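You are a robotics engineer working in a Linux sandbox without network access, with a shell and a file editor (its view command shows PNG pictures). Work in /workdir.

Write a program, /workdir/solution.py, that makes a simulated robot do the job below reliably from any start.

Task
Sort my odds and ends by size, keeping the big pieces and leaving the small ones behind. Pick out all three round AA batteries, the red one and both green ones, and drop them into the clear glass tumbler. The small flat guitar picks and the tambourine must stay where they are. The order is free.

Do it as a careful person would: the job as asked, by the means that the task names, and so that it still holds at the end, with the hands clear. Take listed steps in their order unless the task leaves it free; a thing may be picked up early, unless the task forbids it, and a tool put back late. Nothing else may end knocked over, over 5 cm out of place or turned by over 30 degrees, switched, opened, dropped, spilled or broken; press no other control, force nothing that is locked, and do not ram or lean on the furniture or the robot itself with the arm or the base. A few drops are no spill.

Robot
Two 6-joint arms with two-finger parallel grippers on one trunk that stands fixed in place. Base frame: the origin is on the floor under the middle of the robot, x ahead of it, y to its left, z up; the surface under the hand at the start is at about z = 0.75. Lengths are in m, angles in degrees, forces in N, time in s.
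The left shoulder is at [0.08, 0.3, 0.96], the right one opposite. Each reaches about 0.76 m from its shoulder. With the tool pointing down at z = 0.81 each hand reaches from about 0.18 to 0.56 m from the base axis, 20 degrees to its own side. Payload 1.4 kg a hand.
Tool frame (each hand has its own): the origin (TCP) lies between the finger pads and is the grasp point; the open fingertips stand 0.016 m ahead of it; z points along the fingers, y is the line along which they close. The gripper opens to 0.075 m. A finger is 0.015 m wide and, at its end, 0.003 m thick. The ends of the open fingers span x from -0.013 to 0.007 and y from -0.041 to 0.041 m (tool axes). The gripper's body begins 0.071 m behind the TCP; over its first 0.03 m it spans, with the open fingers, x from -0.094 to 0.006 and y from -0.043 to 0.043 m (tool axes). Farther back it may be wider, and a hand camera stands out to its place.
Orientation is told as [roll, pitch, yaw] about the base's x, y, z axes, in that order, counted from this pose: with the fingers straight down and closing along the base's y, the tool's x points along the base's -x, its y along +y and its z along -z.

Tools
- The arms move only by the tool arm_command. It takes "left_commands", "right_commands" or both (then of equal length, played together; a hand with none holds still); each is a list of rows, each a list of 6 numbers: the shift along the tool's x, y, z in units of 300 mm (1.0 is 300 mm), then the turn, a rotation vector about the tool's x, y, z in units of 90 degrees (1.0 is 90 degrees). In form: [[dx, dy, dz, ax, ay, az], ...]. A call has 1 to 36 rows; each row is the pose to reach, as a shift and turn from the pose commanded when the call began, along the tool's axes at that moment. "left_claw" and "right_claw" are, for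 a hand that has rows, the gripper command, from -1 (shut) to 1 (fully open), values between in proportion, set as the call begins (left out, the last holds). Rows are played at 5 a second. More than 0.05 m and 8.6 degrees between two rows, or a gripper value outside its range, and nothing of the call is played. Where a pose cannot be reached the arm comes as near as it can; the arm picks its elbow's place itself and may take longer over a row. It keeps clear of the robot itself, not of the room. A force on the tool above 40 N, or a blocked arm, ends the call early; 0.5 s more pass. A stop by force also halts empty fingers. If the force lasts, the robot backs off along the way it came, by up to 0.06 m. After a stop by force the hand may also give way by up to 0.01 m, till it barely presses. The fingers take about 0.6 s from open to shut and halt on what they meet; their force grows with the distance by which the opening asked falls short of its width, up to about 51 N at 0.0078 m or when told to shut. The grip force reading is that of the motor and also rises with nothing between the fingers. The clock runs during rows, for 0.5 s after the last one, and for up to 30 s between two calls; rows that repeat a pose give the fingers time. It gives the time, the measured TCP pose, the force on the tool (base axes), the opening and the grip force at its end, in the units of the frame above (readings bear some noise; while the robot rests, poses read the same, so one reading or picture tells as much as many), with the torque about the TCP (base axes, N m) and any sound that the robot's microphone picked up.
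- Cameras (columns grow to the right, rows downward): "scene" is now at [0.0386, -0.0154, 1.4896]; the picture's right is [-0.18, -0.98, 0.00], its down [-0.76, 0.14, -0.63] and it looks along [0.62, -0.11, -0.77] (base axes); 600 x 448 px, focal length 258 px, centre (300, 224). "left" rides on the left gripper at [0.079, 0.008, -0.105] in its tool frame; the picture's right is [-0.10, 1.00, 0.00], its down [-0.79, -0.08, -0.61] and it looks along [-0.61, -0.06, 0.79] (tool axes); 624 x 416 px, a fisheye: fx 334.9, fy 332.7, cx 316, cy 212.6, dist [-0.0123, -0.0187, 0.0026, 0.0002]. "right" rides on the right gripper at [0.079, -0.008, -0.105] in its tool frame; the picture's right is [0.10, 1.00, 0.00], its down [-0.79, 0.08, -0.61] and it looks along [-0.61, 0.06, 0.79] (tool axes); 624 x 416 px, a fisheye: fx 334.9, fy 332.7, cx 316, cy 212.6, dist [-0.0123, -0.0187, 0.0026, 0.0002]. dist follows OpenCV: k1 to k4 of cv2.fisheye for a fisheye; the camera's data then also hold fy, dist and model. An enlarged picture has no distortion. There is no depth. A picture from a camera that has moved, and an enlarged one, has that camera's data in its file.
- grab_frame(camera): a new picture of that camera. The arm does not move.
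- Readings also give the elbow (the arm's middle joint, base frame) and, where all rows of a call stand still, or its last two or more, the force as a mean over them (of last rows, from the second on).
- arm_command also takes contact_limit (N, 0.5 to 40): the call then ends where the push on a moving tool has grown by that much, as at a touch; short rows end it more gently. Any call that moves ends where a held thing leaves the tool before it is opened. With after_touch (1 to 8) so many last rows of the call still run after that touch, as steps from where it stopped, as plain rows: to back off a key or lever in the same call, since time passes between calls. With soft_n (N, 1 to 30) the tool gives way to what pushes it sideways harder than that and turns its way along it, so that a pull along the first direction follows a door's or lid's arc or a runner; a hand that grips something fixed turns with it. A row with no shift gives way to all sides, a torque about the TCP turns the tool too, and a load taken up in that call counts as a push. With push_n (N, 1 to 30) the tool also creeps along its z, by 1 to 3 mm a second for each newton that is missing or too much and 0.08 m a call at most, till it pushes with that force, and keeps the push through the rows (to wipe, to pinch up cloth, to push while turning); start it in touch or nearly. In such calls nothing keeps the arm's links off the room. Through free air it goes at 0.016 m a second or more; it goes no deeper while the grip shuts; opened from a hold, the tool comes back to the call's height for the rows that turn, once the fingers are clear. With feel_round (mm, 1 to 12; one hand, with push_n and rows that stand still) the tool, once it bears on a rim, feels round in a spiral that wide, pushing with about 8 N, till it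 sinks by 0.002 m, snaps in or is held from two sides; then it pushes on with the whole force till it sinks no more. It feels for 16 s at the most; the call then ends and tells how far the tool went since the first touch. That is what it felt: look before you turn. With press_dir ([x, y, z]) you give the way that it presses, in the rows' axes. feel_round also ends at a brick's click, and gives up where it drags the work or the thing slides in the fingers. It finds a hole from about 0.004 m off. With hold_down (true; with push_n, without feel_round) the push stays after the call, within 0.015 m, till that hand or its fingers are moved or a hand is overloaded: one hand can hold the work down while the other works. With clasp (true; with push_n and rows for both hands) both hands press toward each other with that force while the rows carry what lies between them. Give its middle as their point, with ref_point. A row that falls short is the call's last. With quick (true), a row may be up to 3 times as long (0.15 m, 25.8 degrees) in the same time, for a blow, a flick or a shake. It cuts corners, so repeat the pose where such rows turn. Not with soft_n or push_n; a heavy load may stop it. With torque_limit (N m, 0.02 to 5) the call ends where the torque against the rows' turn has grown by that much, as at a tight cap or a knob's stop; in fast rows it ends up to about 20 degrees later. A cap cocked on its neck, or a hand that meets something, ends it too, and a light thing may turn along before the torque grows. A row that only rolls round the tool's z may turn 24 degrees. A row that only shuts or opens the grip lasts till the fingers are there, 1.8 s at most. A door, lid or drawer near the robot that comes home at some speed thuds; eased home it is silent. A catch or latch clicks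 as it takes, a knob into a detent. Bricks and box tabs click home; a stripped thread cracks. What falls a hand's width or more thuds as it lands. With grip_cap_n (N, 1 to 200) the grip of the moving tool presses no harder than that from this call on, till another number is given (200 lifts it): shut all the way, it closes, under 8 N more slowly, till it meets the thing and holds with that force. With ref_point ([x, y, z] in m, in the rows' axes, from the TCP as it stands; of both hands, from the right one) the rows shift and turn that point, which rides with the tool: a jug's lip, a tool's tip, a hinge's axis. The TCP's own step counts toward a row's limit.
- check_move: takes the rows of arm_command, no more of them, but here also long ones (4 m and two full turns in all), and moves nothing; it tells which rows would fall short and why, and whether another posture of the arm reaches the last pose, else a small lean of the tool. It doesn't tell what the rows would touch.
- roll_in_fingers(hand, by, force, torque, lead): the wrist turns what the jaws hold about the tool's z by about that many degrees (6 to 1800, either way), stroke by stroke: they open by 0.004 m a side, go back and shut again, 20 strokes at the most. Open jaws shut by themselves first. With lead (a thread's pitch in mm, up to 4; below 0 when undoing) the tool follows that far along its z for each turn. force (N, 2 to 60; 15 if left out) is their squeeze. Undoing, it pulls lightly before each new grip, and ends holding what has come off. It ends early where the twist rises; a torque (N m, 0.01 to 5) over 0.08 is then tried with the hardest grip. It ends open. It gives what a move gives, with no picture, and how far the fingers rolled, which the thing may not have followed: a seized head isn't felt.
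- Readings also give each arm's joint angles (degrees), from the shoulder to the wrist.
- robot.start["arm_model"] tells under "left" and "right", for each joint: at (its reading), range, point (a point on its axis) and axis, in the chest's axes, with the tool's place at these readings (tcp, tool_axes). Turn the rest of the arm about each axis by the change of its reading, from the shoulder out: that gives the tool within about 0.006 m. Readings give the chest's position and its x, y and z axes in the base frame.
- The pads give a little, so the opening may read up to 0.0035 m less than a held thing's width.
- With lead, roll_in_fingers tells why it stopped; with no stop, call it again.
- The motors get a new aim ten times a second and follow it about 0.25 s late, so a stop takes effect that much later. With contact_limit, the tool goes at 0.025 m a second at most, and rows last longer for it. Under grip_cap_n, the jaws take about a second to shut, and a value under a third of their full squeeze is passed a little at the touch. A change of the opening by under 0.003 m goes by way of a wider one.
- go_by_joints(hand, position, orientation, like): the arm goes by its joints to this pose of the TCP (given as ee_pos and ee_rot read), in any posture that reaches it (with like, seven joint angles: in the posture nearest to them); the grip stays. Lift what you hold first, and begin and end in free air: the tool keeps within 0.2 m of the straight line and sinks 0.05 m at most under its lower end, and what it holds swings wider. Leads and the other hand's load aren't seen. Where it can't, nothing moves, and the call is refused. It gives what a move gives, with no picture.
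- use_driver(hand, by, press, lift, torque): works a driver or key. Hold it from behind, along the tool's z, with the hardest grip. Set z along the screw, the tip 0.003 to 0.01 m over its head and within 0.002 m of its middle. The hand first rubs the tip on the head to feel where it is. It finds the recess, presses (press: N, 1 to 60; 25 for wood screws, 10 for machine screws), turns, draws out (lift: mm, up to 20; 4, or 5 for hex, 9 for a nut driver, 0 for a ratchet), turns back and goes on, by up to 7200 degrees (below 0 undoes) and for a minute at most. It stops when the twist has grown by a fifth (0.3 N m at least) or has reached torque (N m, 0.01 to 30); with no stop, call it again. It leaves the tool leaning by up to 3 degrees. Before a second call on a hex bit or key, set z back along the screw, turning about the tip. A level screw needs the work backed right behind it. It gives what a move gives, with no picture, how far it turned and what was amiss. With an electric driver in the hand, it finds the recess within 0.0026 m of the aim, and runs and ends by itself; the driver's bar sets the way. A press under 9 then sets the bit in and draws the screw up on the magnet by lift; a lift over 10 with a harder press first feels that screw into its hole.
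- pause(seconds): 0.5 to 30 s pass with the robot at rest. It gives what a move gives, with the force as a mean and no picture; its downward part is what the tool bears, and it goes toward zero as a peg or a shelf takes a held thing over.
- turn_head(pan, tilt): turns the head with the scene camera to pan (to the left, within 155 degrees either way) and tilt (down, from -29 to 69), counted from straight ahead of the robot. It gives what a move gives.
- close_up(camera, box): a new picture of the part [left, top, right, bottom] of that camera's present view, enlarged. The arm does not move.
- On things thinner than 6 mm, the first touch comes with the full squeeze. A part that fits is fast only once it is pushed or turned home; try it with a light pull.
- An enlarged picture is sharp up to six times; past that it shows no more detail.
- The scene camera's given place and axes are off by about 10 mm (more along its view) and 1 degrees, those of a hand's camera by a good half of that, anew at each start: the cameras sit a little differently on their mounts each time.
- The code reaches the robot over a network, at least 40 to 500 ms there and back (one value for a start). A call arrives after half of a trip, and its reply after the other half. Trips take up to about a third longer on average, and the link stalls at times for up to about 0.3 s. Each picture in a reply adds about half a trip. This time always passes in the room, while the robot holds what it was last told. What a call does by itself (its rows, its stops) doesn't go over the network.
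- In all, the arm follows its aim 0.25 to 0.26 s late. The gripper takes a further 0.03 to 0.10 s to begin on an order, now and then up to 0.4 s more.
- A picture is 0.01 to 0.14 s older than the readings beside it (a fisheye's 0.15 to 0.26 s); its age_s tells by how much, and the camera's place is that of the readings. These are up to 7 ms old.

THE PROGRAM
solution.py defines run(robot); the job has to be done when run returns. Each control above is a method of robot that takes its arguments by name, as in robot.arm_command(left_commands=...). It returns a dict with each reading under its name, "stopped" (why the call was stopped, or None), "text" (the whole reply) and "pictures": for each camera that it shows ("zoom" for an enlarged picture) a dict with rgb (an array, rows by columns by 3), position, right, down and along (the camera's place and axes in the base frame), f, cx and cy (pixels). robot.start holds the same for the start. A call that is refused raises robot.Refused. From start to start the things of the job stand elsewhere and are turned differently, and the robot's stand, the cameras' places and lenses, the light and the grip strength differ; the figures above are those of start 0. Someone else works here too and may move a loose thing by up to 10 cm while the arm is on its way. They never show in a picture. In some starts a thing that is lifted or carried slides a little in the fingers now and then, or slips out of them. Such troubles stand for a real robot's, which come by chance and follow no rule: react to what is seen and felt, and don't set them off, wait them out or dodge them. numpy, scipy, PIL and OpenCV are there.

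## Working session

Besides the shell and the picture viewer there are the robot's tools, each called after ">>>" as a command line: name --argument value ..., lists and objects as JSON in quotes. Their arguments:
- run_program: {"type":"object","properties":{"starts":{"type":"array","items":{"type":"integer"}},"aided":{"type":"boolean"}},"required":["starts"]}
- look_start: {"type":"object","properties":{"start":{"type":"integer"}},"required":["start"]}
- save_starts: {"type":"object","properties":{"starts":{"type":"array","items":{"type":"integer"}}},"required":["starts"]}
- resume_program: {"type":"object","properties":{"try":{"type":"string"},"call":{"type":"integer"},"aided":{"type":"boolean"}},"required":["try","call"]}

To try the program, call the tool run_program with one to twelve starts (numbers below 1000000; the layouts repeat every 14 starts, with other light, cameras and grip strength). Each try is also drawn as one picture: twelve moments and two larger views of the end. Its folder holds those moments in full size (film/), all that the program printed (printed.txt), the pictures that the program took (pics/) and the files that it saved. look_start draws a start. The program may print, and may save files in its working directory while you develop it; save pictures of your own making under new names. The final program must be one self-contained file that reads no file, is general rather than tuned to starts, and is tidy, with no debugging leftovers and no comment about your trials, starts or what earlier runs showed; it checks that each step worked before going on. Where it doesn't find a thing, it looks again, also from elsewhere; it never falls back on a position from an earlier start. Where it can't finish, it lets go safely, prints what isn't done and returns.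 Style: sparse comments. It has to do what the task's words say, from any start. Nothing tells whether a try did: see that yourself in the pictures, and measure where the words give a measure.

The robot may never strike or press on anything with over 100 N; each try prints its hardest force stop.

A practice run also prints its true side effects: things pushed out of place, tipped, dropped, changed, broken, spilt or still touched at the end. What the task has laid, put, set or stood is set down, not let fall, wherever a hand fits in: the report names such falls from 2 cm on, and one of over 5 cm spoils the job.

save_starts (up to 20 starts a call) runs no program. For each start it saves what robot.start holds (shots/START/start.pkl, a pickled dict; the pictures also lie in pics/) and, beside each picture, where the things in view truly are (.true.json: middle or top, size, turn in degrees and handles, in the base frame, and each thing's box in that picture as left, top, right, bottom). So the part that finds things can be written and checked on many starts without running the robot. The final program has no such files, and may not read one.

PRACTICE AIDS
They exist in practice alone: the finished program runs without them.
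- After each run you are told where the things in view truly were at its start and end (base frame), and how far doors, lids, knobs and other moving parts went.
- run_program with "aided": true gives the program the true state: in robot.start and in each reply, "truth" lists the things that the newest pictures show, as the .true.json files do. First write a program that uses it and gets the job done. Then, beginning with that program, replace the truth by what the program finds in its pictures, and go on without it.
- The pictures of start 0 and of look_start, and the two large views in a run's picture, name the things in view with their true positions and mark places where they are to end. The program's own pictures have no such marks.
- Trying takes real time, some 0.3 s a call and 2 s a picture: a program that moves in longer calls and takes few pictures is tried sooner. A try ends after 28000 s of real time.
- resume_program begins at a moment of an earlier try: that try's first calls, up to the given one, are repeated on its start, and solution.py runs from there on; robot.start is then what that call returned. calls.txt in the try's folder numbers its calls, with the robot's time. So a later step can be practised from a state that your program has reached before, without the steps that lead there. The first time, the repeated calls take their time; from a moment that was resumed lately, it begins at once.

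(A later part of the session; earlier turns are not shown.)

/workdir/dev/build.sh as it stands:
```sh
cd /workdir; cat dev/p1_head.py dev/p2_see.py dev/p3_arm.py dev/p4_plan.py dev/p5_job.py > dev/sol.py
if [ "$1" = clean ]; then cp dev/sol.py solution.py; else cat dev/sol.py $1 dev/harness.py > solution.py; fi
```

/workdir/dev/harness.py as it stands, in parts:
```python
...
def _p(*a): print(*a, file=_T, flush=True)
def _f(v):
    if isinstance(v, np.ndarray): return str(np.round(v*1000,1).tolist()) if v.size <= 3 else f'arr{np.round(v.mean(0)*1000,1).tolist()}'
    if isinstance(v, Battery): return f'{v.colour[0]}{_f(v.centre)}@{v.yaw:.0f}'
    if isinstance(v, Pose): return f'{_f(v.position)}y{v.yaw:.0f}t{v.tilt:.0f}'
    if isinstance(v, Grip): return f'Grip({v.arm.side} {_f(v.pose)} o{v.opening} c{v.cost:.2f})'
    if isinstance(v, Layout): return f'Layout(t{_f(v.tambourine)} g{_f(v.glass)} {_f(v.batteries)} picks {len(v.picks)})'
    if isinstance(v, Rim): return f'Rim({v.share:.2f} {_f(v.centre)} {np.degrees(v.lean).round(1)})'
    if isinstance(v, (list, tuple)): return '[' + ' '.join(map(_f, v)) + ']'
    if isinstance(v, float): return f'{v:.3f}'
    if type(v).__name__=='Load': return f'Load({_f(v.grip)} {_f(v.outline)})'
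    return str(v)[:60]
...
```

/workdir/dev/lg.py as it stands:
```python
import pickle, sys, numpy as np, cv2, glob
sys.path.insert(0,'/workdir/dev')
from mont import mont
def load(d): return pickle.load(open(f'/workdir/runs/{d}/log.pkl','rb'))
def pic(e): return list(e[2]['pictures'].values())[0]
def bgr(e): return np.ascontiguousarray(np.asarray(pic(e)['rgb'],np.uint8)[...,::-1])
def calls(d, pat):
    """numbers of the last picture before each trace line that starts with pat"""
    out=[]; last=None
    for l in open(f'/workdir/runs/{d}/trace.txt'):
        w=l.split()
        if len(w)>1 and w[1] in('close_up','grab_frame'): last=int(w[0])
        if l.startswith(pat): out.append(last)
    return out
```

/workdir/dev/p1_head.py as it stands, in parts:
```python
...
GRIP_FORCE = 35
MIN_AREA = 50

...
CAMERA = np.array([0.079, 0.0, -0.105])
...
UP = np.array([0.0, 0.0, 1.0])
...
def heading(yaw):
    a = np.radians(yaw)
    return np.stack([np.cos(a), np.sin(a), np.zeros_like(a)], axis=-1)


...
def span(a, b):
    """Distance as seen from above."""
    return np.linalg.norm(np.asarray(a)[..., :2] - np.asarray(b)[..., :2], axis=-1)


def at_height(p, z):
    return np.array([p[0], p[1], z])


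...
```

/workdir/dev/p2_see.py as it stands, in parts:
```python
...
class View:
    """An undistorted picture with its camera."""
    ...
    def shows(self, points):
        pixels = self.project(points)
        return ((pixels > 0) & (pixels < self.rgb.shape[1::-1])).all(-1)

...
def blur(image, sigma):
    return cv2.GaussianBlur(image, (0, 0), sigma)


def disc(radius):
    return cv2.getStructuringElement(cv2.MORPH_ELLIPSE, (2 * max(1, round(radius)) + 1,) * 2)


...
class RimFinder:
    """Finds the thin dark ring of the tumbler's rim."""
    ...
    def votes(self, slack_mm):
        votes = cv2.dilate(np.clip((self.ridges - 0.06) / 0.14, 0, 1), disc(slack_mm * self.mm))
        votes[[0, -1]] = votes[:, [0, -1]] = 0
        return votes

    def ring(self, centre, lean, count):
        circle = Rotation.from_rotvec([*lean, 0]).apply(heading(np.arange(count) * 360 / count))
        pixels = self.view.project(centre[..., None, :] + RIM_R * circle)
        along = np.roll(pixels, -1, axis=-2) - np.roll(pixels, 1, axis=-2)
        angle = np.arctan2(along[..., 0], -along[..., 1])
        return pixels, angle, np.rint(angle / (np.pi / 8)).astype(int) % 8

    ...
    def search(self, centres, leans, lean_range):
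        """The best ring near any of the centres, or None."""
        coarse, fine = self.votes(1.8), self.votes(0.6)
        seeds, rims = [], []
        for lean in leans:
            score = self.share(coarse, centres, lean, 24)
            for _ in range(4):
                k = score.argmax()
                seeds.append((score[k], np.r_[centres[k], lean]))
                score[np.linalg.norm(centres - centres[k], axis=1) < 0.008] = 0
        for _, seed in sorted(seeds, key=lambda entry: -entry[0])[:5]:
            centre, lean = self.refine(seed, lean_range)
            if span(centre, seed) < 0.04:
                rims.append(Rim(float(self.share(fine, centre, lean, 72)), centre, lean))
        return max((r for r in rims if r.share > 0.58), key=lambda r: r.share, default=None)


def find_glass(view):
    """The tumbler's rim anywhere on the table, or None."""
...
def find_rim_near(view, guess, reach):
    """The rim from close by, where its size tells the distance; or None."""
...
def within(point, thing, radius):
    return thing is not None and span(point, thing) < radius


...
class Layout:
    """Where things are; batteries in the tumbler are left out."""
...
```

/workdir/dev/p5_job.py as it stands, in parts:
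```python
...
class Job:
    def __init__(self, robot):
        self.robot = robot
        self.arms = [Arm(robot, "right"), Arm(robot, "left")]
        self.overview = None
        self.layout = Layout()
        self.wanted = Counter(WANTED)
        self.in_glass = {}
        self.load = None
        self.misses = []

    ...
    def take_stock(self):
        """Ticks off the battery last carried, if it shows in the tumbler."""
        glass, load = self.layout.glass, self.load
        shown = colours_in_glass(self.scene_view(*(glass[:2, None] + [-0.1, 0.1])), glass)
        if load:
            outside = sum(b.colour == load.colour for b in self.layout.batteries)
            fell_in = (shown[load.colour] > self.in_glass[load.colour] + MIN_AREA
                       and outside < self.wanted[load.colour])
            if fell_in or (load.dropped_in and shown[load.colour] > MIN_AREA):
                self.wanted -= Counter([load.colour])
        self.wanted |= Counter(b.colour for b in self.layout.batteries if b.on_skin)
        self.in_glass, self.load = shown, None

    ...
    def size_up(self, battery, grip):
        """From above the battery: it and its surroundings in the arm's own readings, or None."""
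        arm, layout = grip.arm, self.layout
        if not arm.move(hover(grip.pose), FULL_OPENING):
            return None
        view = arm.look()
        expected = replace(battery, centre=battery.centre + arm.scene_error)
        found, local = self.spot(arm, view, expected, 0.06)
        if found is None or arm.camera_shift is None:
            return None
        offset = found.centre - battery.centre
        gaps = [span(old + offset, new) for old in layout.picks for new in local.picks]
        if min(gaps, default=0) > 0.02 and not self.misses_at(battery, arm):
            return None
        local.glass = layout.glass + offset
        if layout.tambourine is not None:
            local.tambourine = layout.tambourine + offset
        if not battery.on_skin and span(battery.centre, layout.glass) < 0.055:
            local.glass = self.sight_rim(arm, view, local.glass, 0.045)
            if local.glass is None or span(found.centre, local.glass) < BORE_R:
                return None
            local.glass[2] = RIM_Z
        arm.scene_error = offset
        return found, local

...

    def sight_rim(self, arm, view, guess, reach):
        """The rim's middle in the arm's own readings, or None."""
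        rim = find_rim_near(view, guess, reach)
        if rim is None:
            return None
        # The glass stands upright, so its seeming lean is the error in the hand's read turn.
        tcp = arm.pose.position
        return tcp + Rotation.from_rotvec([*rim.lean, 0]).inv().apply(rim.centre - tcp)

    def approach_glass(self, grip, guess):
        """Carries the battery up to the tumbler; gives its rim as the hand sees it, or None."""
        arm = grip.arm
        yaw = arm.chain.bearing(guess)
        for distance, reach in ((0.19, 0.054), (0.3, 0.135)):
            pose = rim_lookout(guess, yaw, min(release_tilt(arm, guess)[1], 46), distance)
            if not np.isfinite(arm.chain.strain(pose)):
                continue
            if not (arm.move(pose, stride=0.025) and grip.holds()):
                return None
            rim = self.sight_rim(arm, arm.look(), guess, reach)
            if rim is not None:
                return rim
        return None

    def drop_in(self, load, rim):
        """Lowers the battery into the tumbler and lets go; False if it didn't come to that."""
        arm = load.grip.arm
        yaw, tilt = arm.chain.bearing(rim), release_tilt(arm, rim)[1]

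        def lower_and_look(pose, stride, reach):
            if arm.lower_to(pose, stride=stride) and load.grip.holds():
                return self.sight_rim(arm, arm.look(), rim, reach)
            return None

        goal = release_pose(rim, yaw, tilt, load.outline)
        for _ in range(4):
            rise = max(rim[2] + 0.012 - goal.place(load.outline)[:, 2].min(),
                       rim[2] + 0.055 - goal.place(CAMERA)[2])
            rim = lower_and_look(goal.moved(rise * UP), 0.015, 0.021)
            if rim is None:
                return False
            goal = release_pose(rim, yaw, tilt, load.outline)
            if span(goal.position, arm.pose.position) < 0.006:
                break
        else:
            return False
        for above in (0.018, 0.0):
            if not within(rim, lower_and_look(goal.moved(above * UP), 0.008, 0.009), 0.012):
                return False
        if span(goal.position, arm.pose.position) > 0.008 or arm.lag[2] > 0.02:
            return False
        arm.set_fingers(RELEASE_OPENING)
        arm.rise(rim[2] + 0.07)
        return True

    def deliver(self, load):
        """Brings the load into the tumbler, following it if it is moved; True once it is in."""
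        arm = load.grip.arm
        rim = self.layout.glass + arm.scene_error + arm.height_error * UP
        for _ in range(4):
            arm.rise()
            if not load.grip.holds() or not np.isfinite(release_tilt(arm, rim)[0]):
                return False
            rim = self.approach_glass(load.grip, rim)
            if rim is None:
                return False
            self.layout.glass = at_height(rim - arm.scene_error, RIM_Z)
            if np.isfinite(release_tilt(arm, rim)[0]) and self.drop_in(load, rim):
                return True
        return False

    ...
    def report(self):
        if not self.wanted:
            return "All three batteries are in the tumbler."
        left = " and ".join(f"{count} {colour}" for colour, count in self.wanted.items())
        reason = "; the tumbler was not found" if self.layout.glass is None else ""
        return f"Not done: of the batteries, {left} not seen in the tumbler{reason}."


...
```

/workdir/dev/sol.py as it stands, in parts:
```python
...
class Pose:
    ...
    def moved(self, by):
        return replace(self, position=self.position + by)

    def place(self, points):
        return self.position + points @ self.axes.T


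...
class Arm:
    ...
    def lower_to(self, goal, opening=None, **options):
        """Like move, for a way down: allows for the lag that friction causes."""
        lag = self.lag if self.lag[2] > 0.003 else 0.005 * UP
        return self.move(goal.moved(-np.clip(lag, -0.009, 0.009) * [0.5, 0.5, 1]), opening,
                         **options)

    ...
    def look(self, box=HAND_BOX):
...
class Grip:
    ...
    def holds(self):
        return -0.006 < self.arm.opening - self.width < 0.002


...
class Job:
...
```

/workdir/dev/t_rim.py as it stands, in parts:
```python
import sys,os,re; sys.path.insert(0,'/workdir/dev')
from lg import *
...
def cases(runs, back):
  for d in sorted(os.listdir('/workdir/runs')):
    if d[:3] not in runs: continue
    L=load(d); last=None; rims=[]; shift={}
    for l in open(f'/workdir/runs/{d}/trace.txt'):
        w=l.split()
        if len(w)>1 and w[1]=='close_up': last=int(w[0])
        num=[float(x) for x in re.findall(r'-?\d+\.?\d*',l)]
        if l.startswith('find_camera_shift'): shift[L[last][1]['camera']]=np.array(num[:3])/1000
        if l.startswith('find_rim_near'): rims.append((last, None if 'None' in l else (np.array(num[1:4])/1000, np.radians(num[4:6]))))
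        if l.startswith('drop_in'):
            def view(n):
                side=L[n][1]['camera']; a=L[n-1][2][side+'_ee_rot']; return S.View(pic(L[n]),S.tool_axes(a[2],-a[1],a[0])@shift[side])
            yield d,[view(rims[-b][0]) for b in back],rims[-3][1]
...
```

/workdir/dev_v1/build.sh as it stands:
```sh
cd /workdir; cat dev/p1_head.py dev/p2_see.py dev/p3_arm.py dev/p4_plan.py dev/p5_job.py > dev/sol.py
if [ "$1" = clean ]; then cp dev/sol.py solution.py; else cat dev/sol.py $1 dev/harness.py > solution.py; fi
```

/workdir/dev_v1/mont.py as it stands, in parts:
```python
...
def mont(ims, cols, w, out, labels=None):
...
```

View /workdir/pics/m1.png

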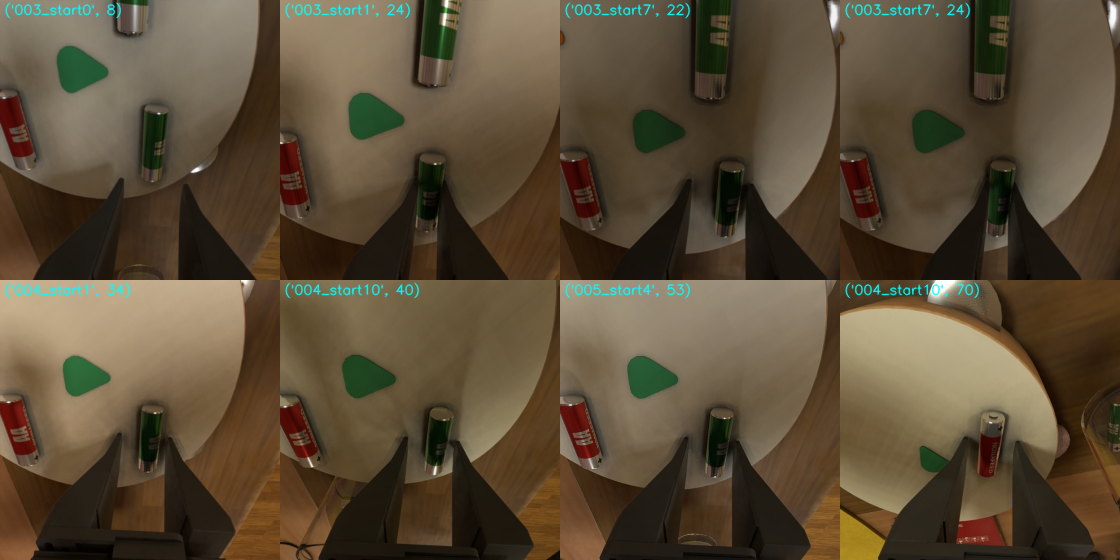

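```bash
cd /workdir; cat > dev/ed.py <<'EOF'
def sub(path, old, new, count=1):
    path='/workdir/dev/'+path
    s=open(path).read(); assert s.count(old)>=1,(path,old); open(path,'w').write(s.replace(old,new,count))
EOF
python - <<'EOF'
import sys; sys.path.insert(0,'dev'); from ed import sub
sub('p2_see.py','''        votes = cv2.dilate(np.clip((self.ridges - 0.06) / 0.14, 0, 1), disc(slack_mm * self.mm))
''','''        """For each direction, where a line runs; one in a busy pattern counts for less."""
        votes = cv2.dilate(np.clip((self.ridges - 0.06) / 0.14, 0, 1), disc(slack_mm * self.mm))
        votes -= blur(np.roll(votes, 4, axis=-1), 4 * self.mm)
''')
sub('p2_see.py','r.share > 0.58','r.share > MIN_RIM_SHARE')
sub('p1_head.py','MIN_AREA = 50','MIN_AREA, MIN_RIM_SHARE = 50, 0.48')
sub('p5_job.py','''        for above in (0.018, 0.0):
            if not within(rim, lower_and_look(goal.moved(above * UP), 0.008, 0.009), 0.012):
                return False
''','''        # Below this height the camera has the rim edge-on.
        rise = max(0.0, rim[2] + 0.044 - goal.place(CAMERA)[2])
        if not (within(rim, lower_and_look(goal.moved(rise * UP), 0.008, 0.009), 0.008)
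                and arm.lower_to(goal, stride=0.008, hold=0) and load.grip.holds()):
            return False
''')
sub('p5_job.py','''            outside = sum(b.colour == load.colour for b in self.layout.batteries)
            fell_in = (shown[load.colour] > self.in_glass[load.colour] + MIN_AREA
                       and outside < self.wanted[load.colour])
            if fell_in or (load.dropped_in and shown[load.colour] > MIN_AREA):
                self.wanted -= Counter([load.colour])
''','''            colour = load.colour
            gone = sum(b.colour == colour for b in self.layout.batteries) < self.wanted[colour]
            if load.dropped_in and (gone or shown[colour] > MIN_AREA):
                self.wanted -= Counter([colour])
            elif gone and shown[colour] > self.in_glass[colour] + MIN_AREA:
                self.fallen_in[colour] += 1
''')
sub('p5_job.py','''        self.in_glass = {}
''','''        self.fallen_in = Counter()
        self.in_glass = {}
''')
sub('p5_job.py','''        if not self.wanted:
            return "All three batteries are in the tumbler."
        left = " and ".join(f"{count} {colour}" for colour, count in self.wanted.items())
''','''        missing = self.wanted - self.fallen_in
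        if not missing:
            return "All three batteries are in the tumbler."
        left = " and ".join(f"{count} {colour}" for colour, count in missing.items())
''')
EOF
sh dev/build.sh; cat > dev/t_rim2.py <<'EOF'
import sys,os,re; sys.path.insert(0,'/workdir/dev')
from t_rim import *
S.MIN_RIM_SHARE=-1
if sys.argv[1]=='scene':
  pos=[];neg=[]
  for d in sorted(os.listdir('/workdir/runs')):
    if d[:3] not in sys.argv[2:]: continue
    for n,e in enumerate(load(d)[:80]):
        if e[0]=='close_up' and e[1]['camera']=='scene':
            v=S.View(pic(e)); T=[np.array(t['centre']) for t in e[2].get('truth') or [] if t['name']=='tumbler']
            r=S.find_glass(v)
            full=T and v.shows(S.at_height(T[0],S.RIM_Z)+0.06*S.heading(np.arange(0,360,90.))).all()
            ok=T and r and S.span(r.centre,T[0])<0.04
            if full: pos.append(r.share if ok else -1)
            elif r and not ok: neg.append(r.share)
  print('scene',len(pos),np.sort(pos)[:15].round(2),np.median(pos),len(neg),np.sort(neg)[-5:].round(2))
else:
  pos=[];neg=[]; rng=np.random.default_rng(0)
  for d,vs,(c,lean) in cases(['005'],[2,3,4]):
    pos.append([S.find_rim_near(v,c+rng.normal(0,.003,3),r).share for v,r in zip(vs,(.009,.021,.021))])
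    for k in range(2): neg.append([getattr(S.find_rim_near(v,c+rng.uniform(.06,.1)*S.heading(rng.uniform(0,360)),r),'share',0) for v,r in zip(vs,(.009,.021,.021))])
  print('hand pos',np.percentile(pos,[0,10,50],axis=0).round(2).T.tolist()); print('neg',np.percentile(neg,[50,90,100],axis=0).round(2).T.tolist())
EOF
(python dev/t_rim2.py scene 003 004 005 & python dev/t_rim2.py hand; wait)
```

```text
scene 52 [-1.    0.38  0.44  0.44  0.75  0.77  0.79  0.79  0.79  0.79  0.79  0.8
  0.8   0.8   0.8 ] 0.8173590302467346 18 [0.28 0.28 0.3  0.3  0.3 ]
hand pos [[0.54, 0.67, 0.71], [0.7, 0.74, 0.76], [0.74, 0.74, 0.77]]
neg [[0.16, 0.37, 0.53], [0.17, 0.47, 0.72], [0.19, 0.5, 0.59]]
```

```bash
cd /workdir; cat > dev/t_rim3.py <<'EOF'
import sys,os,re; sys.path.insert(0,'/workdir/dev')
from t_rim import *
S.MIN_RIM_SHARE=-1
ims=[];lab=[]
def show(v,r,t):
    im=np.ascontiguousarray(v.rgb.astype(np.uint8)[...,::-1]); F=S.RimFinder(v,r.centre)
    for p in F.ring(r.centre,r.lean,60)[0]: cv2.circle(im,tuple(int(x) for x in p),2,(0,255,255),-1)
    ims.append(im); lab.append(f'{t} {r.share:.2f} {np.degrees(r.lean).round()}')
for d in ('003_start0','003_start1','003_start2','003_start7'):
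    for n,e in enumerate(load(d)):
        if e[0]=='close_up' and e[1]['camera']=='scene':
            v=S.View(pic(e)); r=S.find_glass(v); print(d,n,r and round(r.share,2),end='; ')
            if r and r.share<.5 and len(ims)<2: show(v,r,'scene')
rng=np.random.default_rng(0)
for d,vs,(c,lean) in cases(['005'],[2,3,4]):
    for v,r in zip(vs,(.009,.021,.021)):
        q=S.find_rim_near(v,c+rng.normal(0,.003,3),r)
        if q.share<.6: show(v,q,'pos')
    for k in range(2):
        for v,r in zip(vs,(.009,.021,.021)):
            q=S.find_rim_near(v,c+rng.uniform(.06,.1)*S.heading(rng.uniform(0,360)),r)
            if q and q.share>.48 and S.span(q.centre,c)>.005: show(v,q,'neg')
print(lab)
mont(ims[:8],4,280,'/workdir/pics/m1.png',lab)
EOF
python dev/t_rim3.py
```

```text
003_start0 4 0.85; 003_start0 42 0.35; 003_start0 46 0.81; 003_start1 4 0.81; 003_start1 42 0.44; 003_start1 46 0.84; 003_start2 4 0.81; 003_start2 42 0.38; 003_start2 46 0.79; 003_start7 4 0.84; 003_start7 42 0.44; 003_start7 46 0.87; ['scene 0.35 [-7. -6.]', 'scene 0.44 [ 1. -3.]', 'neg 0.51 [ 1. -3.]', 'neg 0.50 [ 2. -1.]', 'neg 0.52 [11. -9.]', 'neg 0.51 [ 17. -12.]', 'neg 0.53 [6. 1.]', 'neg 0.59 [11. -1.]', 'neg 0.54 [-2.  5.]', 'neg 0.56 [-2.  5.]', 'neg 0.52 [-1.  4.]', 'neg 0.56 [-2.  5.]', 'pos 0.54 [ 0. -2.]', 'neg 0.53 [0. 1.]', 'neg 0.48 [ 3. -0.]']
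```

View /workdir/pics/m1.png

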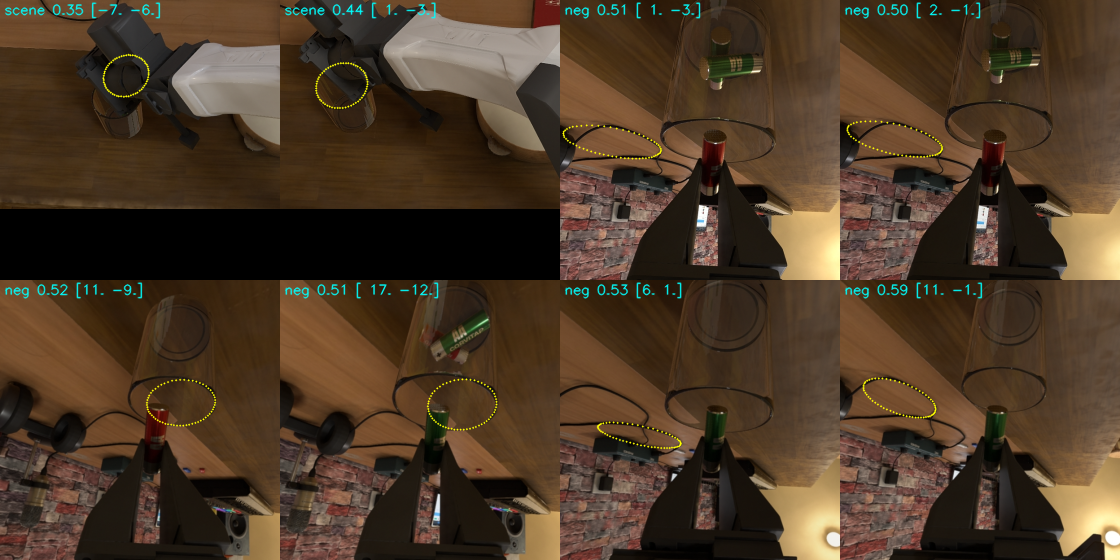

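```bash
cd /workdir; python - <<'EOF'
import sys; sys.path.insert(0,'dev'); from ed import sub
sub('p2_see.py','''            if span(centre, seed) < 0.04:''','''            if span(centre, seed) < 0.04 and np.linalg.norm(lean) < np.radians(13):''')
sub('p5_job.py','''    def sight_rim(self, arm, view, guess, reach):
        """The rim's middle in the arm's own readings, or None."""
        rim = find_rim_near(view, guess, reach)
        if rim is None:
''','''    def sight_rim(self, arm, view, guess, reach, share):
        """The rim's middle in the arm's own readings, if that share of it is seen; or None."""
        rim = find_rim_near(view, guess, reach)
        if rim is None or rim.share < share:
''')
sub('p5_job.py','local.glass, 0.045)','local.glass, 0.045, MIN_RIM_SHARE)')
sub('p5_job.py','def approach_glass(self, grip, guess):','def approach_glass(self, grip, guess, share):')
sub('p5_job.py','arm.look(), guess, reach)','arm.look(), guess, 0.135, share)')
sub('p5_job.py','for distance, reach in ((0.19, 0.054), (0.3, 0.135)):','for distance in (0.19, 0.3):')
sub('p5_job.py','def drop_in(self, load, rim):','def drop_in(self, load, rim, share):')
sub('p5_job.py','''        def lower_and_look(pose, stride, reach):
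            if arm.lower_to(pose, stride=stride) and load.grip.holds():
                return self.sight_rim(arm, arm.look(), rim, reach)
            return None
''','''        def lower(pose, stride, hold=1):
            return arm.lower_to(pose, stride=stride, hold=hold) and load.grip.holds()
''')
sub('p5_job.py','''            rim = lower_and_look(goal.moved(rise * UP), 0.015, 0.021)
''','''            if not lower(goal.moved(rise * UP), 0.015):
                return False
            rim = self.sight_rim(arm, arm.look(), rim, 0.021, share)
''')
sub('p5_job.py','''        rise = max(0.0, rim[2] + 0.044 - goal.place(CAMERA)[2])
        if not (within(rim, lower_and_look(goal.moved(rise * UP), 0.008, 0.009), 0.008)
                and arm.lower_to(goal, stride=0.008, hold=0) and load.grip.holds()):
            return False
''','''        rise = max(0.0, rim[2] + 0.044 - goal.place(CAMERA)[2])
        if not lower(goal.moved(rise * UP), 0.008):
            return False
        still = self.sight_rim(arm, arm.look(), rim, 0.009, MIN_RIM_SHARE)
        if not (within(rim, still, 0.008) and lower(goal, 0.008, hold=0)):
            return False
''')
sub('p5_job.py','''        for _ in range(4):
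            arm.rise()
''','''        for share in (0.62, 0.62, 0.55, MIN_RIM_SHARE):
            arm.rise()
''')
sub('p5_job.py','self.approach_glass(load.grip, rim)','self.approach_glass(load.grip, rim, share)')
sub('p5_job.py','self.drop_in(load, rim)','self.drop_in(load, rim, share)')
sub('harness.py',"if isinstance(v, Layout): return f'Layout(t{_f(v.tambourine)} g{_f(v.glass)} {_f(v.batteries)} picks {len(v.picks)})'","if isinstance(v, Layout): return f'Layout(t{_f(v.tambourine)} g{_f(v.glass)} {_f(v.batteries)} picks {len(v.picks)})'.replace('tNone gNone ','')\n    if isinstance(v, dict): return str({k: round(x) for k, x in v.items()})")
EOF
sh dev/build.sh
cat > dev/sumrun.py <<'EOF'
import sys,glob,re
for d in sorted(glob.glob(f'/workdir/runs/{sys.argv[1]}_*'),key=lambda s:int(s.split('start')[1])):
    out=[];last=0
    for l in list(open(d+'/trace.txt'))[1:]:
        w=l.split()
        if w and w[0].isdigit(): last=int(w[0])
        if re.search(r'-> \[?(None|False)',l) and not l.startswith(('survey','find_rim')): out.append(f'{last}:{w[0]}!')
        if l.startswith(('set_down','ease_off','Traceback')): out.append(f'{last}:{w[0]}')
        for m in re.finditer(r'NEW ([a-z ]+)\[([-\d.]+), ([-\d.]+), ([-\d.]+)\]',l):
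            if not ('w0.02' in l or 'w0.019' in l) : out.append(f'{last}:{m[1].split()[-1]}({m[2][:-2]},{m[3][:-2]},{m[4][:-2]})')
    print(d.split('_')[-1],last,' '.join(out))
EOF
```

```text
(no output)
```

>>> run_program --starts '[0,2,11,13,14,15,16,17]' --aided true

```text
start 0: the program ran to its end; ended at 106 s after 83 calls; force stops 0; side effects: none; picture: runs/006_start0/film.png
truly, at the start (base frame, m): aa battery middle [0.465, -0.11, 0.805], turned -90.0 degrees; tumbler middle [0.378, 0.143, 0.796], turned 18.0 degrees; aa battery middle [0.375, -0.11, 0.805], turned -90.0 degrees; aa battery middle [0.39, -0.195, 0.805], turned -90.0 degrees; guitar pick middle [0.474, -0.189, 0.799], turned -90.0 degrees; guitar pick middle [0.419, -0.149, 0.799], turned -90.0 degrees; tambourine middle [0.425, -0.151, 0.774], turned -90.0 degrees; headphone lead middle [0.665, 0.316, 0.76]
truly, at the end (base frame, m): aa battery middle [0.371, 0.147, 0.783], turned -166.0 degrees; tumbler middle [0.378, 0.143, 0.796], turned 18.0 degrees; aa battery middle [0.367, 0.149, 0.769], turned -123.0 degrees; aa battery middle [0.387, 0.141, 0.769], turned -127.0 degrees; guitar pick middle [0.474, -0.189, 0.799], turned -90.0 degrees; guitar pick middle [0.419, -0.149, 0.799], turned -90.0 degrees; microfibre cloth middle [0.56, -0.516, 0.753], its own corners [[0.395, -0.347, 0.753], [0.393, -0.67, 0.754], [0.716, -0.678, 0.753], [0.718, -0.355, 0.755]], 100% lying open; tambourine middle [0.425, -0.151, 0.774], turned -90.0 degrees
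truly, parts that move: tape stop key slides from 0 (shut) to 4 (open) mm: -0 at the start, -0 to -0 on the way, -0 at the end; tape play key slides from 0 (shut) to 4 (open) mm: -0 at the start, -0 to -0 on the way, -0 at the end; tape rewind key slides from 0 (shut) to 4 (open) mm: -0 at the start, -0 to -0 on the way, -0 at the end; cassette lid turns from 0 (shut) to 105 (open) degrees: -0 at the start, -0 to -0 on the way, -0 at the end
All three batteries are in the tumbler.
events []

start 2: the program ran to its end; ended at 123 s after 85 calls; force stops 0; side effects: none; picture: runs/006_start2/film.png
truly, at the start (base frame, m): aa battery middle [0.465, -0.06, 0.805], turned -90.0 degrees; tumbler middle [0.413, 0.095, 0.796], turned -100.0 degrees; aa battery middle [0.375, -0.06, 0.805], turned -90.0 degrees; aa battery middle [0.39, -0.145, 0.805], turned -90.0 degrees; guitar pick middle [0.474, -0.139, 0.799], turned -90.0 degrees; guitar pick middle [0.419, -0.099, 0.799], turned -90.0 degrees; tambourine middle [0.425, -0.101, 0.774], turned -90.0 degrees
truly, at the end (base frame, m): aa battery middle [0.405, 0.094, 0.777], turned -138.0 degrees; tumbler middle [0.413, 0.095, 0.796], turned -100.0 degrees; aa battery middle [0.422, 0.084, 0.778], turned -134.0 degrees; aa battery middle [0.422, 0.106, 0.769], turned 141.0 degrees; guitar pick middle [0.475, -0.139, 0.799], turned -90.0 degrees; guitar pick middle [0.42, -0.099, 0.799], turned -90.0 degrees; microfibre cloth middle [0.56, -0.466, 0.753], its own corners [[0.395, -0.297, 0.753], [0.393, -0.62, 0.754], [0.716, -0.628, 0.753], [0.718, -0.305, 0.755]], 100% lying open; tambourine middle [0.427, -0.101, 0.774], turned -90.0 degrees
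truly, parts that move: tape stop key slides from 0 (shut) to 4 (open) mm: -0 at the start, -0 to -0 on the way, -0 at the end; tape play key slides from 0 (shut) to 4 (open) mm: -0 at the start, -0 to -0 on the way, -0 at the end; tape rewind key slides from 0 (shut) to 4 (open) mm: -0 at the start, -0 to -0 on the way, -0 at the end; cassette lid turns from 0 (shut) to 105 (open) degrees: -0 at the start, -0 to -0 on the way, -0 at the end
All three batteries are in the tumbler.
events []

start 11: the program ran to its end; ended at 116 s after 85 calls; force stops 0; side effects: none; picture: runs/006_start11/film.png
truly, at the start (base frame, m): aa battery middle [0.465, -0.06, 0.805], turned -90.0 degrees; tumbler middle [0.395, 0.24, 0.796], turned 149.0 degrees; aa battery middle [0.375, -0.06, 0.805], turned -90.0 degrees; aa battery middle [0.39, -0.145, 0.805], turned -90.0 degrees; guitar pick middle [0.474, -0.139, 0.799], turned -90.0 degrees; guitar pick middle [0.419, -0.099, 0.799], turned -90.0 degrees; tambourine middle [0.425, -0.1, 0.774], turned -90.0 degrees; microfibre cloth middle [0.561, -0.466, 0.753], its own corners [[0.395, -0.296, 0.753], [0.393, -0.62, 0.754], [0.716, -0.628, 0.753], [0.718, -0.305, 0.755]], 100% lying open; headphone lead middle [0.665, 0.367, 0.76]; song book middle [0.665, -0.185, 0.757], turned -95.0 degrees; headphones middle [0.78, 0.17, 0.783], turned -90.0 degrees; microphone lead middle [0.772, 0.442, 0.762]
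truly, at the end (base frame, m): aa battery middle [0.391, 0.237, 0.773], turned -143.0 degrees; tumbler middle [0.395, 0.241, 0.796], turned 149.0 degrees; aa battery middle [0.404, 0.229, 0.769], turned -145.0 degrees; aa battery middle [0.387, 0.251, 0.769], turned -140.0 degrees; guitar pick middle [0.474, -0.139, 0.799], turned -90.0 degrees; guitar pick middle [0.419, -0.099, 0.799], turned -90.0 degrees; microfibre cloth middle [0.561, -0.466, 0.753], its own corners [[0.395, -0.296, 0.753], [0.393, -0.62, 0.754], [0.716, -0.628, 0.753], [0.718, -0.305, 0.755]], 100% lying open
truly, parts that move: tape stop key slides from 0 (shut) to 4 (open) mm: -0 at the start, -0 to -0 on the way, -0 at the end; tape play key slides from 0 (shut) to 4 (open) mm: -0 at the start, -0 to -0 on the way, -0 at the end; tape rewind key slides from 0 (shut) to 4 (open) mm: -0 at the start, -0 to -0 on the way, -0 at the end; cassette lid turns from 0 (shut) to 105 (open) degrees: -0 at the start, -0 to -0 on the way, -0 at the end
All three batteries are in the tumbler.
events []

start 13: the program ran to its end; ended at 112 s after 83 calls; force stops 0; side effects: none; picture: runs/006_start13/film.png
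truly, at the start (base frame, m): aa battery middle [0.415, -0.06, 0.805], turned -90.0 degrees; tumbler middle [0.393, 0.167, 0.796], turned -149.0 degrees; aa battery middle [0.325, -0.06, 0.805], turned -90.0 degrees; aa battery middle [0.34, -0.145, 0.805], turned -90.0 degrees; guitar pick middle [0.424, -0.139, 0.799], turned -90.0 degrees; guitar pick middle [0.369, -0.099, 0.799], turned -90.0 degrees; tambourine middle [0.375, -0.1, 0.774], turned -90.0 degrees; headphone lead middle [0.615, 0.366, 0.76]
truly, at the end (base frame, m): aa battery middle [0.391, 0.18, 0.769], turned -169.0 degrees; tumbler middle [0.393, 0.167, 0.796], turned -149.0 degrees; aa battery middle [0.388, 0.163, 0.775], turned -150.0 degrees; aa battery middle [0.402, 0.156, 0.769], turned -138.0 degrees; guitar pick middle [0.426, -0.139, 0.799], turned -90.0 degrees; guitar pick middle [0.371, -0.099, 0.799], turned -90.0 degrees; microfibre cloth middle [0.51, -0.466, 0.753], its own corners [[0.345, -0.297, 0.753], [0.343, -0.62, 0.754], [0.666, -0.628, 0.753], [0.668, -0.305, 0.755]], 100% lying open; tambourine middle [0.378, -0.101, 0.774], turned -90.0 degrees; headphone lead middle [0.615, 0.366, 0.76]
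truly, parts that move: tape stop key slides from 0 (shut) to 4 (open) mm: -0 at the start, -0 to -0 on the way, -0 at the end; tape play key slides from 0 (shut) to 4 (open) mm: -0 at the start, -0 to -0 on the way, -0 at the end; tape rewind key slides from 0 (shut) to 4 (open) mm: -0 at the start, -0 to -0 on the way, -0 at the end; cassette lid turns from 0 (shut) to 105 (open) degrees: -0 at the start, -0 to -0 on the way, -0 at the end
All three batteries are in the tumbler.
events []

start 14: the program ran to its end; ended at 130 s after 95 calls; force stops 0; side effects: none; picture: runs/006_start14/film.png
truly, at the start (base frame, m): aa battery middle [0.465, -0.11, 0.805], turned -90.0 degrees; tumbler middle [0.378, 0.143, 0.796], turned 18.0 degrees; aa battery middle [0.375, -0.11, 0.805], turned -90.0 degrees; aa battery middle [0.39, -0.195, 0.805], turned -90.0 degrees; guitar pick middle [0.474, -0.189, 0.799], turned -90.0 degrees; guitar pick middle [0.419, -0.149, 0.799], turned -90.0 degrees; tambourine middle [0.425, -0.151, 0.774], turned -90.0 degrees; headphone lead middle [0.665, 0.316, 0.76]
truly, at the end (base frame, m): aa battery middle [0.365, 0.144, 0.769], turned -92.0 degrees; tumbler middle [0.378, 0.143, 0.796], turned 18.0 degrees; aa battery middle [0.383, 0.139, 0.769], turned -89.0 degrees; aa battery middle [0.403, 0.142, 0.787], turned 29.0 degrees; guitar pick middle [0.474, -0.189, 0.799], turned -90.0 degrees; guitar pick middle [0.419, -0.149, 0.799], turned -90.0 degrees; microfibre cloth middle [0.56, -0.516, 0.753], its own corners [[0.395, -0.347, 0.753], [0.393, -0.67, 0.754], [0.716, -0.678, 0.753], [0.718, -0.355, 0.755]], 100% lying open; tambourine middle [0.425, -0.15, 0.774], turned -90.0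 degrees
truly, parts that move: tape stop key slides from 0 (shut) to 4 (open) mm: -0 at the start, -0 to -0 on the way, -0 at the end; tape play key slides from 0 (shut) to 4 (open) mm: -0 at the start, -0 to -0 on the way, -0 at the end; tape rewind key slides from 0 (shut) to 4 (open) mm: -0 at the start, -0 to -0 on the way, -0 at the end; cassette lid turns from 0 (shut) to 105 (open) degrees: -0 at the start, -0 to -0 on the way, -0 at the end
All three batteries are in the tumbler.
events []

start 15: the program ran to its end; ended at 110 s after 84 calls; force stops 0; side effects: none; picture: runs/006_start15/film.png
truly, at the start (base frame, m): aa battery middle [0.465, -0.06, 0.805], turned -90.0 degrees; tumbler middle [0.398, 0.195, 0.796], turned 163.0 degrees; aa battery middle [0.375, -0.06, 0.805], turned -90.0 degrees; aa battery middle [0.39, -0.145, 0.805], turned -90.0 degrees; guitar pick middle [0.474, -0.139, 0.799], turned -90.0 degrees; guitar pick middle [0.419, -0.099, 0.799], turned -90.0 degrees; tambourine middle [0.425, -0.1, 0.774], turned -90.0 degrees; microfibre cloth middle [0.561, -0.466, 0.753], its own corners [[0.395, -0.296, 0.753], [0.393, -0.62, 0.754], [0.716, -0.628, 0.753], [0.718, -0.305, 0.755]], 100% lying open; headphone lead middle [0.665, 0.367, 0.76]; song book middle [0.665, -0.185, 0.757], turned -95.0 degrees; headphones middle [0.78, 0.17, 0.783], turned -90.0 degrees; microphone lead middle [0.772, 0.442, 0.762]
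truly, at the end (base frame, m): aa battery middle [0.407, 0.194, 0.783], turned -82.0 degrees; tumbler middle [0.398, 0.195, 0.796], turned 163.0 degrees; aa battery middle [0.386, 0.201, 0.769], turned -117.0 degrees; aa battery middle [0.411, 0.191, 0.769], turned -106.0 degrees; guitar pick middle [0.474, -0.139, 0.799], turned -90.0 degrees; guitar pick middle [0.419, -0.099, 0.799], turned -90.0 degrees; microfibre cloth middle [0.561, -0.466, 0.753], its own corners [[0.395, -0.296, 0.753], [0.393, -0.62, 0.754], [0.716, -0.628, 0.753], [0.718, -0.305, 0.755]], 100% lying open; tambourine middle [0.425, -0.1, 0.774], turned -90.0 degrees
truly, parts that move: tape stop key slides from 0 (shut) to 4 (open) mm: -0 at the start, -0 to -0 on the way, -0 at the end; tape play key slides from 0 (shut) to 4 (open) mm: -0 at the start, -0 to -0 on the way, -0 at the end; tape rewind key slides from 0 (shut) to 4 (open) mm: -0 at the start, -0 to -0 on the way, -0 at the end; cassette lid turns from 0 (shut) to 105 (open) degrees: -0 at the start, -0 to -0 on the way, -0 at the end
All three batteries are in the tumbler.
events []

start 16: the program ran to its end; ended at 105 s after 84 calls; force stops 0; side effects: none; picture: runs/006_start16/film.png
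truly, at the start (base frame, m): aa battery middle [0.465, -0.06, 0.805], turned -90.0 degrees; tumbler middle [0.413, 0.095, 0.796], turned -100.0 degrees; aa battery middle [0.375, -0.06, 0.805], turned -90.0 degrees; aa battery middle [0.39, -0.145, 0.805], turned -90.0 degrees; guitar pick middle [0.474, -0.139, 0.799], turned -90.0 degrees; guitar pick middle [0.419, -0.099, 0.799], turned -90.0 degrees; tambourine middle [0.425, -0.101, 0.774], turned -90.0 degrees
truly, at the end (base frame, m): aa battery middle [0.417, 0.089, 0.778], turned -28.0 degrees; tumbler middle [0.413, 0.095, 0.796], turned -100.0 degrees; aa battery middle [0.407, 0.101, 0.769], turned -163.0 degrees; aa battery middle [0.406, 0.079, 0.787], turned -126.0 degrees; guitar pick middle [0.475, -0.139, 0.799], turned -90.0 degrees; guitar pick middle [0.42, -0.099, 0.799], turned -90.0 degrees; microfibre cloth middle [0.56, -0.466, 0.753], its own corners [[0.395, -0.297, 0.753], [0.393, -0.62, 0.754], [0.716, -0.628, 0.753], [0.718, -0.305, 0.755]], 100% lying open; tambourine middle [0.428, -0.101, 0.774], turned -90.0 degrees
truly, parts that move: tape stop key slides from 0 (shut) to 4 (open) mm: -0 at the start, -0 to -0 on the way, -0 at the end; tape play key slides from 0 (shut) to 4 (open) mm: -0 at the start, -0 to -0 on the way, -0 at the end; tape rewind key slides from 0 (shut) to 4 (open) mm: -0 at the start, -0 to -0 on the way, -0 at the end; cassette lid turns from 0 (shut) to 105 (open) degrees: -0 at the start, -0 to -0 on the way, -0 at the end; right speaker power switch slides from 0 (shut) to 6 (open) mm: 6 at the start, 6 to 6 on the way, 6 at the end
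All three batteries are in the tumbler.
events []

start 17: the program ran to its end; ended at 110 s after 89 calls; force stops 0; side effects: none; picture: runs/006_start17/film.png
truly, at the start (base frame, m): aa battery middle [0.465, -0.06, 0.805], turned -90.0 degrees; tumbler middle [0.407, 0.094, 0.796], turned -170.0 degrees; aa battery middle [0.375, -0.06, 0.805], turned -90.0 degrees; aa battery middle [0.39, -0.145, 0.805], turned -90.0 degrees; guitar pick middle [0.474, -0.139, 0.799], turned -90.0 degrees; guitar pick middle [0.419, -0.099, 0.799], turned -90.0 degrees; tambourine middle [0.425, -0.101, 0.774], turned -90.0 degrees; headphone lead middle [0.665, 0.366, 0.76]; headphones middle [0.78, 0.17, 0.783], turned -90.0 degrees; microphone lead middle [0.772, 0.442, 0.762]
truly, at the end (base frame, m): aa battery middle [0.399, 0.093, 0.769], turned -112.0 degrees; tumbler middle [0.407, 0.094, 0.796], turned -169.0 degrees; aa battery middle [0.42, 0.093, 0.769], turned -97.0 degrees; aa battery middle [0.391, 0.113, 0.787], turned -169.0 degrees; guitar pick middle [0.473, -0.139, 0.799], turned -90.0 degrees; guitar pick middle [0.418, -0.099, 0.799], turned -90.0 degrees; microfibre cloth middle [0.56, -0.466, 0.753], its own corners [[0.395, -0.297, 0.753], [0.393, -0.62, 0.754], [0.716, -0.628, 0.753], [0.718, -0.305, 0.755]], 100% lying open; tambourine middle [0.424, -0.101, 0.774], turned -90.0 degrees
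truly, parts that move: tape stop key slides from 0 (shut) to 4 (open) mm: -0 at the start, -0 to -0 on the way, -0 at the end; tape play key slides from 0 (shut) to 4 (open) mm: -0 at the start, -0 to -0 on the way, -0 at the end; tape rewind key slides from 0 (shut) to 4 (open) mm: -0 at the start, -0 to -0 on the way, -0 at the end; cassette lid turns from 0 (shut) to 105 (open) degrees: -0 at the start, -0 to -0 on the way, -0 at the end
All three batteries are in the tumbler.
events []
```

```bash
cd /workdir; python dev/sumrun.py 006; for d in runs/00[456]_*; do echo -n "$d: "; grep -B1 " w0.0\(20\|19\).*NEW" $d/trace.txt | grep -o "tool\[.*" | sed 's/\.0//g' | tr '\n' ' '; echo; done
```

```text
start0 83 
start2 85 44:tambourine(427,-101,774)
start11 85 
start13 83 18:tambourine(377,-101,774) 68:pick(426,-139,799) 68:pick(371,-99,799)
start14 95 12:battery(441,-92,805) 13:spot! 13:pick_up!
start15 84 
start16 84 44:tambourine(428,-101,774)
start17 89 
runs/004_start1: tool[22, -10, 15] h[0.813, 0.857]   tool[23, -14, 15] h[0.809, 0.857]   tool[24, -14, 16] h[0.811, 0.852]   
runs/004_start10: tool[15, -5, 10] h[0.809, 0.857]   tool[16, -4, 9] h[0.811, 0.856]   tool[12, -2, 9] h[0.813, 0.858]   
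runs/004_start12: tool[5, 3, 10] h[0.814, 0.861]   tool[5, 1, 10] h[0.814, 0.86]   tool[6, 3, 9] h[0.817, 0.852]   
runs/004_start3: tool[12, -6, 11] h[0.813, 0.858]   tool[13, -8, 11] h[0.813, 0.855]   
runs/005_start4: 
runs/005_start5: 
runs/005_start6: 
runs/005_start7: 
runs/005_start8: 
runs/005_start9: 
runs/006_start0: tool[0, 8, 7] h[0.815, 0.862]   tool[-1, 5, 6] h[0.816, 0.863]   tool[-1, 8, 7] h[0.817, 0.863]   
runs/006_start11: tool[5, 4, 11] h[0.819, 0.867]   tool[5, 4, 11] h[0.822, 0.871]   tool[4, 4, 11] h[0.821, 0.866]   
runs/006_start13: tool[5, 3, 10] h[0.81, 0.858]   tool[4, 3, 9] h[0.812, 0.859]   tool[5, 3, 9] h[0.813, 0.858]   
runs/006_start14: tool[0, 8, 6] h[0.817, 0.861]   tool[0, 8, 10] h[0.81, 0.863]   tool[3, 7, 6] h[0.814, 0.86]   
runs/006_start15: tool[22, -14, 16] h[0.812, 0.86]   tool[23, -14, 15] h[0.813, 0.857]   
runs/006_start16: tool[3, 2, 9] h[0.811, 0.86]   tool[4, 2, 9] h[0.815, 0.857]   
runs/006_start17: tool[11, -8, 11] h[0.813, 0.858]   tool[11, -8, 11] h[0.813, 0.86]   tool[12, -8, 11] h[0.813, 0.855]   
runs/006_start2: tool[2, 2, 9] h[0.813, 0.859]   tool[5, 2, 9] h[0.811, 0.858]   tool[3, 2, 9] h[0.814, 0.856]   
```

```bash
cd /workdir; cat > dev/faults.py <<'EOF'


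# ==== development: injected faults, chosen by layout
_GL = [(378,143),(398,195),(413,95),(407,94),(383,181),(437,104),(414,184),(340,253),(324,199),(368,144),(454,112),(395,240),(452,152),(393,167)]
_PLAN = PLAN_HERE
def _drop(arm):
    _move(arm, arm.aim, 0.024, hold=1); _move(arm, arm.aim, 0.0, hold=4)
_move = Arm.move
def _install(job):
    g = [t['centre'] for t in job.robot.start['truth'] if t['name']=='tumbler'][0]
    k = int(np.argmin([np.hypot(g[0]*1000-a, g[1]*1000-b) for a,b in _GL]))
    plan = _PLAN.get(k, {}); print('fault', plan)
    G = globals()
    if 'slip' in plan:
        slips = list(plan['slip']); st = {'n': None}
        dl = Job.deliver
        def deliver(s, load):
            st['n'] = 0; st['s'] = slips.pop(0) if slips else None
            r = dl(s, load); st['n'] = None; return r
        Job.deliver = deliver
        def move(arm, goal, *a, **kw):
            if st['n'] is not None and st['s'] is not None:
                if st['n'] == int(st['s']):
                    f = st['s'] % 1; A = arm.aim; st['s'] = None
                    _move(arm, Pose(A.position*(1-f)+goal.position*f, A.yaw*(1-f)+goal.yaw*f, A.tilt*(1-f)+goal.tilt*f))
                    _p('INJECT drop'); _drop(arm); arm.aim = arm.pose; return False
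                st['n'] += 1
            return _move(arm, goal, *a, **kw)
        Arm.move = move
    if 'relay' in plan:
        rt = G['release_tilt']; on = {'v': False}; ap = Job.approach_glass
        def approach(s, *a):
            r = ap(s, *a); on['v'] = True; return r
        Job.approach_glass = approach
        G['release_tilt'] = lambda arm, rim: (np.inf, 42) if on['v'] and arm.side == 'right' else rt(arm, rim)
    if 'ends' in plan:
        gr = G['grips']; on = {'v': True}; sd = Job.set_down
        def set_down(s, *a):
            on['v'] = False; return sd(s, *a)
        Job.set_down = set_down
        G['grips'] = lambda *a: (x for x in gr(*a) if x.by_ends or not on['v'])
    if 'glass' in plan:
        offs = list(plan['glass']); dl2 = Job.deliver
        def deliver2(s, load):
            if offs: s.layout.glass = s.layout.glass + np.array([*offs.pop(0), 0])
            return dl2(s, load)
        Job.deliver = deliver2
    if 'blind' in plan:
        sv = Job.scene_view
        def scene_view(s, *a):
            v = sv(s, *a); v.rgb[:] = 60; return v
        Job.scene_view = scene_view
    if 'ease' in plan:
        G['gap_to_picks'] = lambda *a: 0.0
_work = Job.work
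def _work2(s): _install(s); _work(s)
Job.work = _work2
EOF
cat > dev/fault.sh <<'EOF'
cd /workdir; python - "$1" <<'PY'
import sys
open('/tmp/extra.py','w').write(open('dev/faults.py').read().replace('PLAN_HERE',sys.argv[1]))
PY
sh dev/build.sh /tmp/extra.py
EOF
sh dev/fault.sh "{0:{'slip':[0.5,None,1.6,None,1.99]},1:{'slip':[0.99,None,1.75,None,2.99]},5:{'relay':1},2:{'ends':1,'ease':1},4:{'glass':[(0.09,0.03),(-0.03,0.09),(0.03,-0.09)]},13:{'blind':1}}"
```

```text
(no output)
```

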